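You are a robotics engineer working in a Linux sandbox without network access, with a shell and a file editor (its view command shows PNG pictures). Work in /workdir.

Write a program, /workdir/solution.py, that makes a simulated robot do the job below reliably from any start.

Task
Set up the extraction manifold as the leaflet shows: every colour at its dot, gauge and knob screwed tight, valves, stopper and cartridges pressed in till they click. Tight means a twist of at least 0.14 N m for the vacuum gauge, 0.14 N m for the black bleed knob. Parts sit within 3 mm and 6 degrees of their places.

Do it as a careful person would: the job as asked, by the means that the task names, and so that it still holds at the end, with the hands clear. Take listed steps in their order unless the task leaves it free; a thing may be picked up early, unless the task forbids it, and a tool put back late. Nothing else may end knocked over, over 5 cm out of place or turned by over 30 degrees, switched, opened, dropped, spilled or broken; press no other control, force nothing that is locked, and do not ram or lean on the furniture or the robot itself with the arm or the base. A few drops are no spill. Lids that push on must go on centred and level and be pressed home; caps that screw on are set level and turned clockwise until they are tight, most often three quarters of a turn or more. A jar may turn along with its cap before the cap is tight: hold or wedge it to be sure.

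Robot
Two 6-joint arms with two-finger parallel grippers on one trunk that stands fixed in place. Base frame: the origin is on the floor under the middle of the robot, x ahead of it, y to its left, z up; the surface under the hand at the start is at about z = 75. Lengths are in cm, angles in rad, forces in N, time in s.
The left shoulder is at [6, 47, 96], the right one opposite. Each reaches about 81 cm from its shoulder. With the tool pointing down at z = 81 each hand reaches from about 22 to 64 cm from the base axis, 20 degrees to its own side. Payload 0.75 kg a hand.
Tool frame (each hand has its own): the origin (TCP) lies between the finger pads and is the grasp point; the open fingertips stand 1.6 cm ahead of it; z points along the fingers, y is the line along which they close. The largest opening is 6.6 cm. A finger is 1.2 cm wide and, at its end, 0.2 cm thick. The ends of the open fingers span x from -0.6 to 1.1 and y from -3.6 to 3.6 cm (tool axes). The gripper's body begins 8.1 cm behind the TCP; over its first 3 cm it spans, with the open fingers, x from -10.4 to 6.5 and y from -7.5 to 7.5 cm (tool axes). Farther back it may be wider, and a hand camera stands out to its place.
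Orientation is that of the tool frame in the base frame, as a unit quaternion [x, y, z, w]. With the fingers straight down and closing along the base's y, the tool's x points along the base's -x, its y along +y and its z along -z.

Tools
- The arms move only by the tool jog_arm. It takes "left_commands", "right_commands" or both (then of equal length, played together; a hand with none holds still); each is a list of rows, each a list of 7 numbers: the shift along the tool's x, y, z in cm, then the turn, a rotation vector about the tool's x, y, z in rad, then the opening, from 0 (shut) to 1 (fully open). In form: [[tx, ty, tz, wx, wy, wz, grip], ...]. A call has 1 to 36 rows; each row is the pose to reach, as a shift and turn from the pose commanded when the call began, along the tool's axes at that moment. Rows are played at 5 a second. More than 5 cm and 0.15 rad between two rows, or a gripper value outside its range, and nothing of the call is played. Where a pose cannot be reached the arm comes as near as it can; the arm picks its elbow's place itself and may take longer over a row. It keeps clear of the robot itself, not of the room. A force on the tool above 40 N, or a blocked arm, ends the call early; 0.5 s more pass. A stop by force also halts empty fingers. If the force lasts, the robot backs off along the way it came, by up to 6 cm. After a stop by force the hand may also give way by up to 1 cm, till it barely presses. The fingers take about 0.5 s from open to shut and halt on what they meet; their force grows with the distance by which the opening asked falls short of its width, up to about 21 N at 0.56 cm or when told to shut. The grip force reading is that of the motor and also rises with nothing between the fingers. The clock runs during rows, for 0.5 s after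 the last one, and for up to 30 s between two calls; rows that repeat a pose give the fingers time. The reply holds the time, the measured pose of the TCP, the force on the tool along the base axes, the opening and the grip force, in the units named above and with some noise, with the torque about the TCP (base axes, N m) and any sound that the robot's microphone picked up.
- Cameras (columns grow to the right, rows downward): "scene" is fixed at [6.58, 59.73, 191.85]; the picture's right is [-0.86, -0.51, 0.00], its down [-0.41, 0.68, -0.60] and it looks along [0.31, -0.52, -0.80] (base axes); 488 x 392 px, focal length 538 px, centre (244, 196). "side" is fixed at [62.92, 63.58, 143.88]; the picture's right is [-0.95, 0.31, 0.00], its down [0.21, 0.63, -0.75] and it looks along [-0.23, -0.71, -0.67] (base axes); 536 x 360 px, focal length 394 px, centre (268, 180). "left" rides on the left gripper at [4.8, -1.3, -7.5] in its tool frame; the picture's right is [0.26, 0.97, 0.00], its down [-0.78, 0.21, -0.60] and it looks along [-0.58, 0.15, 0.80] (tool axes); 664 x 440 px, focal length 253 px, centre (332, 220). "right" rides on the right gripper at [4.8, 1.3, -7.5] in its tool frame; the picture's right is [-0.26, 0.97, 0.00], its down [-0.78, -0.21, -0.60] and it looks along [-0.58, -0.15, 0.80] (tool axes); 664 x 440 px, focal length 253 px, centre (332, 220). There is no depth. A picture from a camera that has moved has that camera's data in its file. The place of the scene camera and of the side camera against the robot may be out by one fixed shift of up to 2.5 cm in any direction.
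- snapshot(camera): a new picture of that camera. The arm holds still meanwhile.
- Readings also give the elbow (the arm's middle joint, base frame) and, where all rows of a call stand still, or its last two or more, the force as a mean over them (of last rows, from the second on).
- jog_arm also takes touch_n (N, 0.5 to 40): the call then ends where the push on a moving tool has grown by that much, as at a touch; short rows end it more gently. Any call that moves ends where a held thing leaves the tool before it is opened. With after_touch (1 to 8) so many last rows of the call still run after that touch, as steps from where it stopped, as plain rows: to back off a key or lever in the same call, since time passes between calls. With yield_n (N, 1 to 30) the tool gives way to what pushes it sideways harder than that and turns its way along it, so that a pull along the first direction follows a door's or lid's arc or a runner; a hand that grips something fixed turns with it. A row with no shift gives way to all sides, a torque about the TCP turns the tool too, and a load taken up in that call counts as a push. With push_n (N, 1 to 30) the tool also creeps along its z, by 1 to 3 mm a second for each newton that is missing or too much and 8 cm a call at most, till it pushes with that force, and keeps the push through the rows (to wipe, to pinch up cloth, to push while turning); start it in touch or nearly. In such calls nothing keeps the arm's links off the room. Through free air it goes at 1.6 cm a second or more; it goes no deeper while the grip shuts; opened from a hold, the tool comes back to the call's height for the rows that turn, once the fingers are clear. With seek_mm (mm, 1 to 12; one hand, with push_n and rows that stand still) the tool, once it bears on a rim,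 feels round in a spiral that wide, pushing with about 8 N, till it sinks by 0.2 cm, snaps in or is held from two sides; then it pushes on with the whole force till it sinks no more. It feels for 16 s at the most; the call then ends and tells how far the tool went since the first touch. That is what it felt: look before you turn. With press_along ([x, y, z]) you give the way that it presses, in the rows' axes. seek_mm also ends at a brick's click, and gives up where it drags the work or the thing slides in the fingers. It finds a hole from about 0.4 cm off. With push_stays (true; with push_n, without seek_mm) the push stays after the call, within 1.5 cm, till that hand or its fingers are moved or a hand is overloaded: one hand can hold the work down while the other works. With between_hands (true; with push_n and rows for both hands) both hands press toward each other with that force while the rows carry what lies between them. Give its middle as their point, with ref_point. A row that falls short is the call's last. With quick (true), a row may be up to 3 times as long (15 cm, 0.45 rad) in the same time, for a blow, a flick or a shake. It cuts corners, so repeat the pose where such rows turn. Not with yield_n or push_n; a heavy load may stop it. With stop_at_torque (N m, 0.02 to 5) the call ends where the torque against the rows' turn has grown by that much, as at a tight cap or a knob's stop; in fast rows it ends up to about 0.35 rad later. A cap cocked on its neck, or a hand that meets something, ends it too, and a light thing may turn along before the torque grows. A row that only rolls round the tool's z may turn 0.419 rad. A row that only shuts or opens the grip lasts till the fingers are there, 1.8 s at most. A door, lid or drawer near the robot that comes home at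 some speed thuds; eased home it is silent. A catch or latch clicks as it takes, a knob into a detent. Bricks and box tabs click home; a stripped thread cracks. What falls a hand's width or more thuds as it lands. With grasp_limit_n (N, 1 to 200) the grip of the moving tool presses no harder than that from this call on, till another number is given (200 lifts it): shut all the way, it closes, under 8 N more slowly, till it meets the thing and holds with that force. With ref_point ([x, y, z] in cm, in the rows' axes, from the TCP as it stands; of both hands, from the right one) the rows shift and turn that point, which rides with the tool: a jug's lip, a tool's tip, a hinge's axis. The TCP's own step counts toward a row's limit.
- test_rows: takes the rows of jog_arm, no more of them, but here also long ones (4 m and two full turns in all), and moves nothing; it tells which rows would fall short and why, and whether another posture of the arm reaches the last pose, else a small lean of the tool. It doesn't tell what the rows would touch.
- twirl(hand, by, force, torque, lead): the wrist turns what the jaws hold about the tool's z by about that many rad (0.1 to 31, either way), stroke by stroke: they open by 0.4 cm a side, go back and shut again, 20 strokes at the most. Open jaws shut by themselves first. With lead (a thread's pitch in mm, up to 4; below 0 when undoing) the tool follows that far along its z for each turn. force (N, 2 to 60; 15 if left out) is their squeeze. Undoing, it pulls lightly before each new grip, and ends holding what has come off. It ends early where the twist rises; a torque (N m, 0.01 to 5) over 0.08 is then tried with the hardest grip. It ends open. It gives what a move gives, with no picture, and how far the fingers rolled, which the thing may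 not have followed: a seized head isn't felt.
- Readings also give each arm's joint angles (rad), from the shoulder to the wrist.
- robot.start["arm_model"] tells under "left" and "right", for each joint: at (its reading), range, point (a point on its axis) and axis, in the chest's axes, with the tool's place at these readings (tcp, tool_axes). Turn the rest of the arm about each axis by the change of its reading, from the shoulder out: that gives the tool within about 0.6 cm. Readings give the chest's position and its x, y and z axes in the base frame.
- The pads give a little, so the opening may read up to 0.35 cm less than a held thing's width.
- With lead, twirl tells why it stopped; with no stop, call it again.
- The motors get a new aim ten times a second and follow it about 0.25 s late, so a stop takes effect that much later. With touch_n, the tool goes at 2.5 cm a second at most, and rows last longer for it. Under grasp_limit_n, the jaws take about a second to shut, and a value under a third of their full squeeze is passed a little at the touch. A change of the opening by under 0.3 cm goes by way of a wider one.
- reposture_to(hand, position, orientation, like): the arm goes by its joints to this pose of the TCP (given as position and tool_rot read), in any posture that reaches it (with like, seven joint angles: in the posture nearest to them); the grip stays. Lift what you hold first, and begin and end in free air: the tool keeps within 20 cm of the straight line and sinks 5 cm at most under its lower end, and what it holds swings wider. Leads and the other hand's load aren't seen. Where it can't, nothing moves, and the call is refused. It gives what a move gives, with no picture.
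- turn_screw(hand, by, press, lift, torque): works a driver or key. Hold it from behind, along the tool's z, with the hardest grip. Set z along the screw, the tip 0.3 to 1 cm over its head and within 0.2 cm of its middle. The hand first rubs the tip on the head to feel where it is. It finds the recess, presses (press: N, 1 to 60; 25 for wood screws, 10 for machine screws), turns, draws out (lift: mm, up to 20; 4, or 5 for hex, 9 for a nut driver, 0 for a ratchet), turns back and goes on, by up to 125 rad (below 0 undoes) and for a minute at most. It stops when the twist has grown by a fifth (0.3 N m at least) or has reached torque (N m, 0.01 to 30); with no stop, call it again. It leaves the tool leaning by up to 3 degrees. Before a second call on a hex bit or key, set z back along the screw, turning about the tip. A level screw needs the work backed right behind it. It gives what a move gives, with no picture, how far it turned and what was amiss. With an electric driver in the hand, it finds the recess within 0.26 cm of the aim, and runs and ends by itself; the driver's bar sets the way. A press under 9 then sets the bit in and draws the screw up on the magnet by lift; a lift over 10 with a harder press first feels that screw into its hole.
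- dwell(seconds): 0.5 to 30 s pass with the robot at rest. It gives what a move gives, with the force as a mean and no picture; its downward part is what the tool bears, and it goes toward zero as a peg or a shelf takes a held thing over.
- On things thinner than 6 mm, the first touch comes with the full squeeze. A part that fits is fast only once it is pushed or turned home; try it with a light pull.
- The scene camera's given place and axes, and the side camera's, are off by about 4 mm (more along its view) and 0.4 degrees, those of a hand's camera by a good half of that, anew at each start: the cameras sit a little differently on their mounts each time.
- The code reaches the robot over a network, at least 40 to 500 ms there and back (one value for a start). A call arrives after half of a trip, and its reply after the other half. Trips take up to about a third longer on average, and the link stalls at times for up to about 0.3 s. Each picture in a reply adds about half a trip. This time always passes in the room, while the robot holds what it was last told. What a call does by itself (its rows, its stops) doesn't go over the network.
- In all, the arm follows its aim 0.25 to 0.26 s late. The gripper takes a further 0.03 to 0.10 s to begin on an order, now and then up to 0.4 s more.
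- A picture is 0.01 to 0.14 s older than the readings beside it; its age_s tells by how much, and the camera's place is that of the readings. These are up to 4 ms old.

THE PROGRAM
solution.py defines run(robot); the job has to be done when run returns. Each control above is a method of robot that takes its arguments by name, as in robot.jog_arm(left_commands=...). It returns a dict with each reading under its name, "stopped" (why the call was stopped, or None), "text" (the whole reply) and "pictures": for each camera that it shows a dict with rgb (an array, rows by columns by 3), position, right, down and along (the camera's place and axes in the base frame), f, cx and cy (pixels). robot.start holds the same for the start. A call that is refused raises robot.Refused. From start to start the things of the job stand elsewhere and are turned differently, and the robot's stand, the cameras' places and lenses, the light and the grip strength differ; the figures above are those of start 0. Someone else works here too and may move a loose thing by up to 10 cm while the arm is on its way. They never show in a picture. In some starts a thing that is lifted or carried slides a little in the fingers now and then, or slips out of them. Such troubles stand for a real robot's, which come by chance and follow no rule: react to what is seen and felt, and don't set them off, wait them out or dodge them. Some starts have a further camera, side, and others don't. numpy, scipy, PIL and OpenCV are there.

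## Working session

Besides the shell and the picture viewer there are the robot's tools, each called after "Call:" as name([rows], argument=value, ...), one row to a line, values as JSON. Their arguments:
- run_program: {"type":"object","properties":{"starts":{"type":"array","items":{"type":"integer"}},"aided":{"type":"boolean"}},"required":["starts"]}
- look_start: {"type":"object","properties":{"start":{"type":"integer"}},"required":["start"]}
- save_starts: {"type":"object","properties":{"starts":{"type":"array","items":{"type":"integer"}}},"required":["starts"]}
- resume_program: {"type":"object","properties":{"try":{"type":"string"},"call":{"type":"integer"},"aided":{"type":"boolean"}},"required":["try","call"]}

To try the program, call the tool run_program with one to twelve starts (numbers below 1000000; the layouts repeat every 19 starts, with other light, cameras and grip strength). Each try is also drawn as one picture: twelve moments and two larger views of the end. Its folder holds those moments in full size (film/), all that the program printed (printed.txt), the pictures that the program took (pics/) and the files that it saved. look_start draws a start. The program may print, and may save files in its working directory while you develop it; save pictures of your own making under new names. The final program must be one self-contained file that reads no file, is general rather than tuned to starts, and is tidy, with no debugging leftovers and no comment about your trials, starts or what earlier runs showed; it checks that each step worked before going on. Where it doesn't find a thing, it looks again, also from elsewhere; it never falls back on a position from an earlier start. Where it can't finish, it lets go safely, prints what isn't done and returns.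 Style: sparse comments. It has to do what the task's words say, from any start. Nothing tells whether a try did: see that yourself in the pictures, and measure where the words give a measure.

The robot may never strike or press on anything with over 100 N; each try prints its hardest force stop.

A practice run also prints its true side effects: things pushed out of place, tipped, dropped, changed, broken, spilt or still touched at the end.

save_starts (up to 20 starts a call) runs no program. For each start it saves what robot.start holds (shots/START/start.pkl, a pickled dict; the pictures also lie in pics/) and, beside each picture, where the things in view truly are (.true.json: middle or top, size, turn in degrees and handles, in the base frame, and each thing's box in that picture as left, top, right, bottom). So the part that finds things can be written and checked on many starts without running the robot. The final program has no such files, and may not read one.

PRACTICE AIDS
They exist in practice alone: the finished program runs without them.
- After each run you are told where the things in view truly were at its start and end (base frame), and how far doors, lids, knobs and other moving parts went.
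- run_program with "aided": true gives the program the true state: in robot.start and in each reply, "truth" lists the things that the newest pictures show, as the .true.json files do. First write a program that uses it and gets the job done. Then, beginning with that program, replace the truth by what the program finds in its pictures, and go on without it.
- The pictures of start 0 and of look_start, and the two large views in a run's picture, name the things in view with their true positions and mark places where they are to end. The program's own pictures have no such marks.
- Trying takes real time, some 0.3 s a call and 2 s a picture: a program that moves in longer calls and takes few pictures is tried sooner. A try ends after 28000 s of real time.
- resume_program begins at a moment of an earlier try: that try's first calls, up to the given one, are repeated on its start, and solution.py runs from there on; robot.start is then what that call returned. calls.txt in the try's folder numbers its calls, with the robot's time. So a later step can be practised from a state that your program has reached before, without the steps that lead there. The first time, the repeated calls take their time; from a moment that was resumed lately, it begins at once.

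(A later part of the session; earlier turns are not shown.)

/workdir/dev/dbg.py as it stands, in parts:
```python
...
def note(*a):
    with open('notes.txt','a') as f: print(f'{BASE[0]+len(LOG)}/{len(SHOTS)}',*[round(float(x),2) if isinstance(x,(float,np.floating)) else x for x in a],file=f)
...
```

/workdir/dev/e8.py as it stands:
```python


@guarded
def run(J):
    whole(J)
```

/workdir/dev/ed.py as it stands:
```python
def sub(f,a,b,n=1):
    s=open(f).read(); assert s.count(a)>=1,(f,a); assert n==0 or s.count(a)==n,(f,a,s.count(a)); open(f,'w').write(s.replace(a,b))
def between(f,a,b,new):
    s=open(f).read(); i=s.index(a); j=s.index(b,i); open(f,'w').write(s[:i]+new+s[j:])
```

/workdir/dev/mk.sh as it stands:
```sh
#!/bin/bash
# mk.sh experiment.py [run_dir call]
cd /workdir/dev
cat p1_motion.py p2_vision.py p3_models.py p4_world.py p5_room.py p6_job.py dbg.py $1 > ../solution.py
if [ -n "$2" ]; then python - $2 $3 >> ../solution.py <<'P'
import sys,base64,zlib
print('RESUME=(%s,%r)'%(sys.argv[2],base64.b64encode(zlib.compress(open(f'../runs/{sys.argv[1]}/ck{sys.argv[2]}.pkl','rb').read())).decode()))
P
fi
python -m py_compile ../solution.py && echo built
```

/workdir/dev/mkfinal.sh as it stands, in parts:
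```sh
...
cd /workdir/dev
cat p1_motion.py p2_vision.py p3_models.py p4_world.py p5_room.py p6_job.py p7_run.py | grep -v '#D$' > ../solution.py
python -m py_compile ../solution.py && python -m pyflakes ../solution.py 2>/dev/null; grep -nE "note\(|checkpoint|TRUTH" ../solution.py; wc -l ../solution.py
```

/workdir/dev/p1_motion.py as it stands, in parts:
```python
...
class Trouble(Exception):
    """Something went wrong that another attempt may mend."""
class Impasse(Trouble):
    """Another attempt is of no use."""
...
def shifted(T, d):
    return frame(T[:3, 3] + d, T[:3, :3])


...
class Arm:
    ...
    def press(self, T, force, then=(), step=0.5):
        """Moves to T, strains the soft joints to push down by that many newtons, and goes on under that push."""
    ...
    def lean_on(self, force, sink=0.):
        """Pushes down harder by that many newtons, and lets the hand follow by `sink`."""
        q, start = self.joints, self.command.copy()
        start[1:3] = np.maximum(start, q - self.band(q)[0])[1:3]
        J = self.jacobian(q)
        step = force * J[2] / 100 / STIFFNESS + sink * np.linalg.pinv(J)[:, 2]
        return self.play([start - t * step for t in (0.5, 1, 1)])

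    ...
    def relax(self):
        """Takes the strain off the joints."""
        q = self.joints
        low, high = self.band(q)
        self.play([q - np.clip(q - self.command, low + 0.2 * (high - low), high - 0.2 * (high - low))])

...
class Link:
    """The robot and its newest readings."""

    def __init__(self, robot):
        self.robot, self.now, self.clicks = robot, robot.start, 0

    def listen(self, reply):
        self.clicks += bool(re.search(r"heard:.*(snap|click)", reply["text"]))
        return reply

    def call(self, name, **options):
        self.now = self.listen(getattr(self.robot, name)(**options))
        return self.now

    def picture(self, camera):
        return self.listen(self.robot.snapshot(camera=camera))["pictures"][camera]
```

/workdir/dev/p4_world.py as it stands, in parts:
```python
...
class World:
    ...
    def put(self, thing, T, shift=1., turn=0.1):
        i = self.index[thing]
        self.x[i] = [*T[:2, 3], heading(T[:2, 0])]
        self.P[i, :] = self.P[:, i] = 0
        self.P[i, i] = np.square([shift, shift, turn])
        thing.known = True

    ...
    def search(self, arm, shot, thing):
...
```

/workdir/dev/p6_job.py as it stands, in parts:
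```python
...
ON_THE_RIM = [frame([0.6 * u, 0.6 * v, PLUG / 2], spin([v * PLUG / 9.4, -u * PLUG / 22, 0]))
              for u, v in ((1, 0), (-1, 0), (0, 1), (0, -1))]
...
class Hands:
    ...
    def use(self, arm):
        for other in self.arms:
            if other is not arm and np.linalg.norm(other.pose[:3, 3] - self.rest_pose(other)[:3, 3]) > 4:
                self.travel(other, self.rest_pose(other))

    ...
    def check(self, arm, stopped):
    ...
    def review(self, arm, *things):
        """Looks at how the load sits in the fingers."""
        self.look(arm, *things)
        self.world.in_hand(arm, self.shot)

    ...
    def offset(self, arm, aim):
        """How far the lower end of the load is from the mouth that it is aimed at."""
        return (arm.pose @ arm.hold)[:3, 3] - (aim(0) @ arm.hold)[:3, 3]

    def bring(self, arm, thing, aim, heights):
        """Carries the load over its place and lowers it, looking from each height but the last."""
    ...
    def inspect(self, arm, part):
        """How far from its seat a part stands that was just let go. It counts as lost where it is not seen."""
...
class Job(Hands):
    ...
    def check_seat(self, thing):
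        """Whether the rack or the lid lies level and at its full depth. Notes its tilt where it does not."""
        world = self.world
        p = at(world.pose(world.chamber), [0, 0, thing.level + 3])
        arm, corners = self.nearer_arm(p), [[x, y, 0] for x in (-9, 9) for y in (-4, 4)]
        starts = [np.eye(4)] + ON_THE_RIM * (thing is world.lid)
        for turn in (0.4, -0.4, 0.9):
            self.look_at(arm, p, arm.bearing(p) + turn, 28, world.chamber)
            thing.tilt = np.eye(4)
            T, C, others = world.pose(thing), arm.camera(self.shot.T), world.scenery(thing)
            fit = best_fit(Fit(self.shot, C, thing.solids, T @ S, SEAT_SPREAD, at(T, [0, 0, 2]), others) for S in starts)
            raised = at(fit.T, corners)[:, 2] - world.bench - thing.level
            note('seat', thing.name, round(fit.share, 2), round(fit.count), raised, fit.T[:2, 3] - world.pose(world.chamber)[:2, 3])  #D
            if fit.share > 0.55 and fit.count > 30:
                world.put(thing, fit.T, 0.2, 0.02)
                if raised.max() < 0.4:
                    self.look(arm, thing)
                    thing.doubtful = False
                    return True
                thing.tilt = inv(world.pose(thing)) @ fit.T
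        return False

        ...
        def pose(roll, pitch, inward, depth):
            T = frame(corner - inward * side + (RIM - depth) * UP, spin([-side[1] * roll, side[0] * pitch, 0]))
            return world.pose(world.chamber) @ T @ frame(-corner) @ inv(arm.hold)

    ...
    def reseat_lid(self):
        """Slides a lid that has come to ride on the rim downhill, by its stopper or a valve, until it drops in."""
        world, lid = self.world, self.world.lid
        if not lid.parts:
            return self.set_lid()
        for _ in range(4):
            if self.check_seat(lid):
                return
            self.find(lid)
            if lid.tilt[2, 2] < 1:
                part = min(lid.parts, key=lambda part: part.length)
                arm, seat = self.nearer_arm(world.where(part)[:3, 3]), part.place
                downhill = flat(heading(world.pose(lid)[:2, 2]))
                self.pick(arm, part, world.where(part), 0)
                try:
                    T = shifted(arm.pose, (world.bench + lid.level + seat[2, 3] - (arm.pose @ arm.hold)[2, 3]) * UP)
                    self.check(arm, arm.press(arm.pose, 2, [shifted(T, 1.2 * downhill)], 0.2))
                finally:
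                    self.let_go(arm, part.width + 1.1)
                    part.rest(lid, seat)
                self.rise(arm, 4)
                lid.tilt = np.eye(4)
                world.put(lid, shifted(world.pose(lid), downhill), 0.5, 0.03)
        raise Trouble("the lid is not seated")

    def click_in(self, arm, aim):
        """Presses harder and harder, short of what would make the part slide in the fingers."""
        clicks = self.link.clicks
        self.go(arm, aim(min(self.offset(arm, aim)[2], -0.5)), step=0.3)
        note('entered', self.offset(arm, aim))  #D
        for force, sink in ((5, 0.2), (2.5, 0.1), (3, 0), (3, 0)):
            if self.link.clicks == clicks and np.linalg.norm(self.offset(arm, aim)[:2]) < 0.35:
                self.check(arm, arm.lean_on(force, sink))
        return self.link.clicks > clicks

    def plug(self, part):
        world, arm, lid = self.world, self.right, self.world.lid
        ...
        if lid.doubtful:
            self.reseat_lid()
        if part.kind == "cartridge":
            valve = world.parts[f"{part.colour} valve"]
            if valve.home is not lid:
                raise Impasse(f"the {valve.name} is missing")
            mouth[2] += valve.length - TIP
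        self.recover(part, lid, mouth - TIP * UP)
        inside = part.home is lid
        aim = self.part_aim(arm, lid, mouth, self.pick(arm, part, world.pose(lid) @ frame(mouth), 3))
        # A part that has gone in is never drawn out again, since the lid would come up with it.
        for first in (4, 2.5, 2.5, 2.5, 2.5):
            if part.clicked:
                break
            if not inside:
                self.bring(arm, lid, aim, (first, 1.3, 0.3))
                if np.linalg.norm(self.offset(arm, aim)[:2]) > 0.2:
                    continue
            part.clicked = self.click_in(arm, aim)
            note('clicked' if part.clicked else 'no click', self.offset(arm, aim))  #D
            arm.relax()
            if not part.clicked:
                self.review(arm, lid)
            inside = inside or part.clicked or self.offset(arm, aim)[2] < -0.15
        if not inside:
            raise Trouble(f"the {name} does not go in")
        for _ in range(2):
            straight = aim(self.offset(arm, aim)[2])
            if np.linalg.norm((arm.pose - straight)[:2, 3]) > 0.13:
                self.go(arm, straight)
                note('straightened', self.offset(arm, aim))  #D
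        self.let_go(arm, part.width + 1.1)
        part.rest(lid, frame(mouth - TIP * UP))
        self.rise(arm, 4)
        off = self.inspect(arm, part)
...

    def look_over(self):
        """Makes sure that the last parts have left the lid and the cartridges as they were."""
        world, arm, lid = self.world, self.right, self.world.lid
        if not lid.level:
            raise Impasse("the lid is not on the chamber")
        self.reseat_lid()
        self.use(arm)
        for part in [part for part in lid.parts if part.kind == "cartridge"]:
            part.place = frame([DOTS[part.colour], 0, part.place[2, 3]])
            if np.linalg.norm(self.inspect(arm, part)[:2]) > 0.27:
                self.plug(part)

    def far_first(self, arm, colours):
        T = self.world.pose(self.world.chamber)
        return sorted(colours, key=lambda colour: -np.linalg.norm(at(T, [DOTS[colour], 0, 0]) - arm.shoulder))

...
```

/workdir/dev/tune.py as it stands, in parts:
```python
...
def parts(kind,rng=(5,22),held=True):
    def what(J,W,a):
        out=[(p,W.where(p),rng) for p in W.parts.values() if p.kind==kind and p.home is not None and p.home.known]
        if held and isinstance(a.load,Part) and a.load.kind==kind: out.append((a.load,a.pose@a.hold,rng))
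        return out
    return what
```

```bash
cd /workdir/dev; python - <<'E'
from ed import *
sub('p1_motion.py','''        self.clicks += bool(re.search(r"heard:.*(snap|click)", reply["text"]))
''','''        for sound in re.findall(r"snap|click|pop", " ".join(re.findall(r"heard:.*", reply["text"]))):
            self.clicks += -1 if sound == "pop" else 1
''')
sub('p1_motion.py','''    """The robot and its newest readings."""''','''    """The robot, its newest readings, and how many parts have clicked in and not popped out again."""''')
f='p6_job.py'
sub(f,'''        starts = [np.eye(4)] + ON_THE_RIM * (thing is world.lid)
''','''        starts, heights = [np.eye(4)] + ON_THE_RIM * (thing is world.lid), []
''')
sub(f,'''                if raised.max() < 0.4:
''','''                heights.append(raised.max())
                if np.mean(heights) < 0.35:
''')
sub(f,'''                    self.check(arm, arm.press(arm.pose, 2, [shifted(T, 1.2 * downhill)], 0.2))
''','''                    self.check(arm, arm.press(arm.pose, 2, [shifted(T, 0.9 * downhill)], 0.2))
                    arm.relax()
                    self.check(arm, arm.lean_on(8, 0.1))
''')
sub(f,'''                world.put(lid, shifted(world.pose(lid), downhill), 0.5, 0.03)''','''                world.put(lid, shifted(world.pose(lid), 0.5 * downhill), 0.5, 0.03)''')
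between(f,'        # A part that has gone in is never drawn out again','        if not inside:\n            raise Trouble(f"the {name} does not go in")','''        # A part that has gone in is never drawn out again, since the lid would come up with it.
        for first in (4, 2.5, 2.5, 2.5, 2.5):
            if not inside:
                self.bring(arm, lid, aim, (first, 1.3, 0.3))
                if np.linalg.norm(self.offset(arm, aim)[:2]) > 0.2:
                    continue
            if not part.clicked or self.popped():
                self.click_in(arm, aim)
                arm.relax()
            part.clicked |= self.link.clicks > clicks
            note('clicked' if part.clicked else 'no click', self.offset(arm, aim))  #D
            if part.clicked:
                inside = True
                break
            self.review(arm, lid)
            inside = inside or self.offset(arm, aim)[2] < -0.15
''')
sub(f,'''        inside = part.home is lid
''','''        inside, clicks = part.home is lid, self.link.clicks
''')
sub(f,'''        return self.link.clicks > clicks

    def plug''','''
    def popped(self):
        return self.link.clicks < sum(part.clicked for part in self.world.parts.values())

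    def plug''')
between(f,'    def look_over(self):','    def far_first','''    def look_over(self):
        """Makes sure that the last parts have left the lid and the earlier ones as they were."""
        world, arm, lid = self.world, self.right, self.world.lid
        if not lid.level:
            raise Impasse("the lid is not on the chamber")
        self.reseat_lid()
        self.use(arm)
        for part in [part for part in lid.parts if part.kind != "valve"]:
            if self.popped() or (part.kind == "cartridge" and np.linalg.norm(self.inspect(arm, part)[:2]) > 0.27):
                self.plug(part)
        if self.popped():
            raise Trouble("a part has come loose")

''')
E
sed -n '/def click_in/,/def far_first/p' p6_job.py
```

```text
    def click_in(self, arm, aim):
        """Presses harder and harder, short of what would make the part slide in the fingers."""
        clicks = self.link.clicks
        self.go(arm, aim(min(self.offset(arm, aim)[2], -0.5)), step=0.3)
        note('entered', self.offset(arm, aim))  #D
        for force, sink in ((5, 0.2), (2.5, 0.1), (3, 0), (3, 0)):
            if self.link.clicks == clicks and np.linalg.norm(self.offset(arm, aim)[:2]) < 0.35:
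                self.check(arm, arm.lean_on(force, sink))

    def popped(self):
        return self.link.clicks < sum(part.clicked for part in self.world.parts.values())

    def plug(self, part):
        world, arm, lid = self.world, self.right, self.world.lid
        name, mouth = part.name, np.array([DOTS[part.colour or "black"], 0, SOCKET_TOP])
        if not lid.level:
            raise Impasse("the lid is not on the chamber")
        if lid.doubtful:
            self.reseat_lid()
        if part.kind == "cartridge":
            valve = world.parts[f"{part.colour} valve"]
            if valve.home is not lid:
                raise Impasse(f"the {valve.name} is missing")
            mouth[2] += valve.length - TIP
        self.recover(part, lid, mouth - TIP * UP)
        inside, clicks = part.home is lid, self.link.clicks
        aim = self.part_aim(arm, lid, mouth, self.pick(arm, part, world.pose(lid) @ frame(mouth), 3))
        # A part that has gone in is never drawn out again, since the lid would come up with it.
        for first in (4, 2.5, 2.5, 2.5, 2.5):
            if not inside:
                self.bring(arm, lid, aim, (first, 1.3, 0.3))
                if np.linalg.norm(self.offset(arm, aim)[:2]) > 0.2:
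                    continue
            if not part.clicked or self.popped():
                self.click_in(arm, aim)
                arm.relax()
            part.clicked |= self.link.clicks > clicks
            note('clicked' if part.clicked else 'no click', self.offset(arm, aim))  #D
            if part.clicked:
                inside = True
                break
            self.review(arm, lid)
            inside = inside or self.offset(arm, aim)[2] < -0.15
        if not inside:
            raise Trouble(f"the {name} does not go in")
        for _ in range(2):
            straight = aim(self.offset(arm, aim)[2])
            if np.linalg.norm((arm.pose - straight)[:2, 3]) > 0.13:
                self.go(arm, straight)
                note('straightened', self.offset(arm, aim))  #D
        self.let_go(arm, part.width + 1.1)
        part.rest(lid, frame(mouth - TIP * UP))
        self.rise(arm, 4)
        off = self.inspect(arm, part)
        if not part.clicked:
            raise Trouble(f"the {name} has not clicked")
        if np.linalg.norm(off[:2]) > 0.22:
            raise Trouble(f"the {name} leans")
        part.place = frame(mouth - TIP * UP)

    def look_over(self):
        """Makes sure that the last parts have left the lid and the earlier ones as they were."""
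        world, arm, lid = self.world, self.right, self.world.lid
        if not lid.level:
            raise Impasse("the lid is not on the chamber")
        self.reseat_lid()
        self.use(arm)
        for part in [part for part in lid.parts if part.kind != "valve"]:
            if self.popped() or (part.kind == "cartridge" and np.linalg.norm(self.inspect(arm, part)[:2]) > 0.27):
                self.plug(part)
        if self.popped():
            raise Trouble("a part has come loose")

    def far_first(self, arm, colours):
```

```bash
cd /workdir/dev; ./mk.sh e8.py 029_start132 802
```

```text
built
```

Call:
resume_program(try="029_start132", call=802)

```text
start 132: the program ran to its end; ended at 1195 s after 38 calls; force stops 0; side effects: none; picture: runs/034_start132/film.png
truly, at the start (base frame, cm): glass vacuum chamber middle [41.0, -8.3, 80.5], turned 83.0 degrees; white tube rack middle [61.4, -14.0, 79.3], turned 89.0 degrees; manifold lid middle [64.0, 13.5, 76.7], turned -89.0 degrees; red banded collection tube middle [60.8, 28.5, 79.8], turned -90.0 degrees; yellow banded collection tube middle [49.4, 28.5, 79.8], turned -90.0 degrees; green banded collection tube middle [64.6, 28.5, 79.8], turned -90.0 degrees; blue banded collection tube middle [53.2, 28.5, 79.8], turned -90.0 degrees; purple banded collection tube middle [57.0, 28.5, 79.8], turned -90.0 degrees; red flow valve middle [51.8, -33.0, 77.4], turned -90.0 degrees; red banded sorbent cartridge middle [65.1, -40.5, 78.8], turned -90.0 degrees; yellow flow valve middle [63.2, -33.0, 77.4], turned -90.0 degrees; yellow banded sorbent cartridge middle [57.5, -40.5, 78.8], turned -90.0 degrees; green flow valve middle [48.0, -33.0, 77.4], turned -90.0 degrees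; green banded sorbent cartridge middle [53.7, -40.5, 78.8], turned -90.0 degrees; blue flow valve middle [67.0, -33.0, 77.4], turned -90.0 degrees; blue banded sorbent cartridge middle [61.3, -40.5, 78.8], turned -90.0 degrees
truly, at the end (base frame, cm): glass vacuum chamber middle [25.6, -2.0, 80.5], turned 83.0 degrees; white tube rack middle [25.6, -2.4, 80.3], turned 83.0 degrees; manifold lid middle [25.5, -2.4, 87.0], turned 83.0 degrees; red flow valve middle [24.5, -10.3, 89.6], turned -41.0 degrees; red banded sorbent cartridge middle [24.4, -10.3, 93.9], turned -33.0 degrees; yellow flow valve middle [24.9, -7.1, 89.6], turned -39.0 degrees; yellow banded sorbent cartridge middle [24.9, -7.2, 93.8], turned -33.0 degrees; green flow valve middle [25.3, -4.0, 89.6], turned -43.0 degrees; green banded sorbent cartridge middle [25.3, -4.0, 93.8], turned -33.0 degrees; blue flow valve middle [25.7, -0.8, 89.6], turned -36.0 degrees; blue banded sorbent cartridge middle [25.6, -0.8, 93.8], turned -31.0 degrees; purple flow valve middle [26.0, 2.4, 89.7], turned -38.0 degrees; purple banded sorbent cartridge middle [26.1, 2.3, 93.9], turned -35.0 degrees; black port stopper middle [26.4, 5.6, 89.3], turned -36.0 degrees; vacuum gauge middle [27.5, 13.9, 83.8], turned -11.0 degrees; black bleed knob middle [23.7, -18.0, 83.5], turned -62.0 degrees
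```

```bash
cd /workdir/dev; cat ../runs/034_start132/notes.txt | grep -v locate; cat ../runs/034_start132/printed.txt
```

```text
802/0 ## 22 checking the manifold
804/0 resync [-0.    0.    0.04  0.   -0.    0.  ]
806/1 look right ['cha-']
806/1 seat lid 0.69 148 [0.52 0.51 0.27 0.26] [ 0.07 -0.27]
808/2 look right ['cha-']
808/2 seat lid 0.66 146 [0.56 0.57 0.1  0.11] [ 0.02 -0.33]
810/3 look right ['cha-']
810/3 seat lid 0.7 212 [0.4  0.41 0.24 0.26] [ 0.   -0.16]
812/4 look right ['lid+', 'rac-', 'cha-'] [25.38 -2.15  1.46]
813/4 pick stopper 1.8 0.07 -1.71 -1.71
816/5 look left ['lid+'] [25.45 -2.2   1.46]
818/6 look left ['lid+'] [25.44 -2.17  1.46]
819/6 at [-0.01  0.01  0.09]
820/6 close 1.4 1.25 32.9
821/7 look left []
821/7 in hand 0 1.0 13 [-0.02 -0.02  0.04  0.   -0.01 -0.  ]
822/7 >> jog_arm heard: pop
824/7 >> jog_arm heard: snap
829/7 resync [ 0.03 -0.02  0.18 -0.   -0.    0.  ]
832/8 look right ['cha-']
832/8 seat lid 0.71 149 [-0.16 -0.15  0.16  0.17] [0.03 0.22]
833/9 look right ['lid+'] [25.35 -1.92  1.47]
834/10 look right ['lid+'] [25.35 -1.95  1.47]
834/10 inspect [ 0.01 -0.05 -0.02]
835/11 look right ['lid+'] [25.33 -1.96  1.47]
835/11 inspect [-0.03  0.04 -0.  ]
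836/12 look right ['lid+'] [25.35 -1.98  1.47]
836/12 inspect [-0.04 -0.06 -0.03]
837/13 look right ['lid+'] [25.32 -1.99  1.47]
837/13 inspect [0.09 0.02 0.03]
838/14 look right ['lid+'] [25.32 -1.99  1.47]
838/14 inspect [-0.05  0.03 -0.08]
838/14 == checkpoint 838 checking the manifold t=1185.2
```

```bash
cd /workdir/dev; ./mk.sh e8.py
```

```text
built
```

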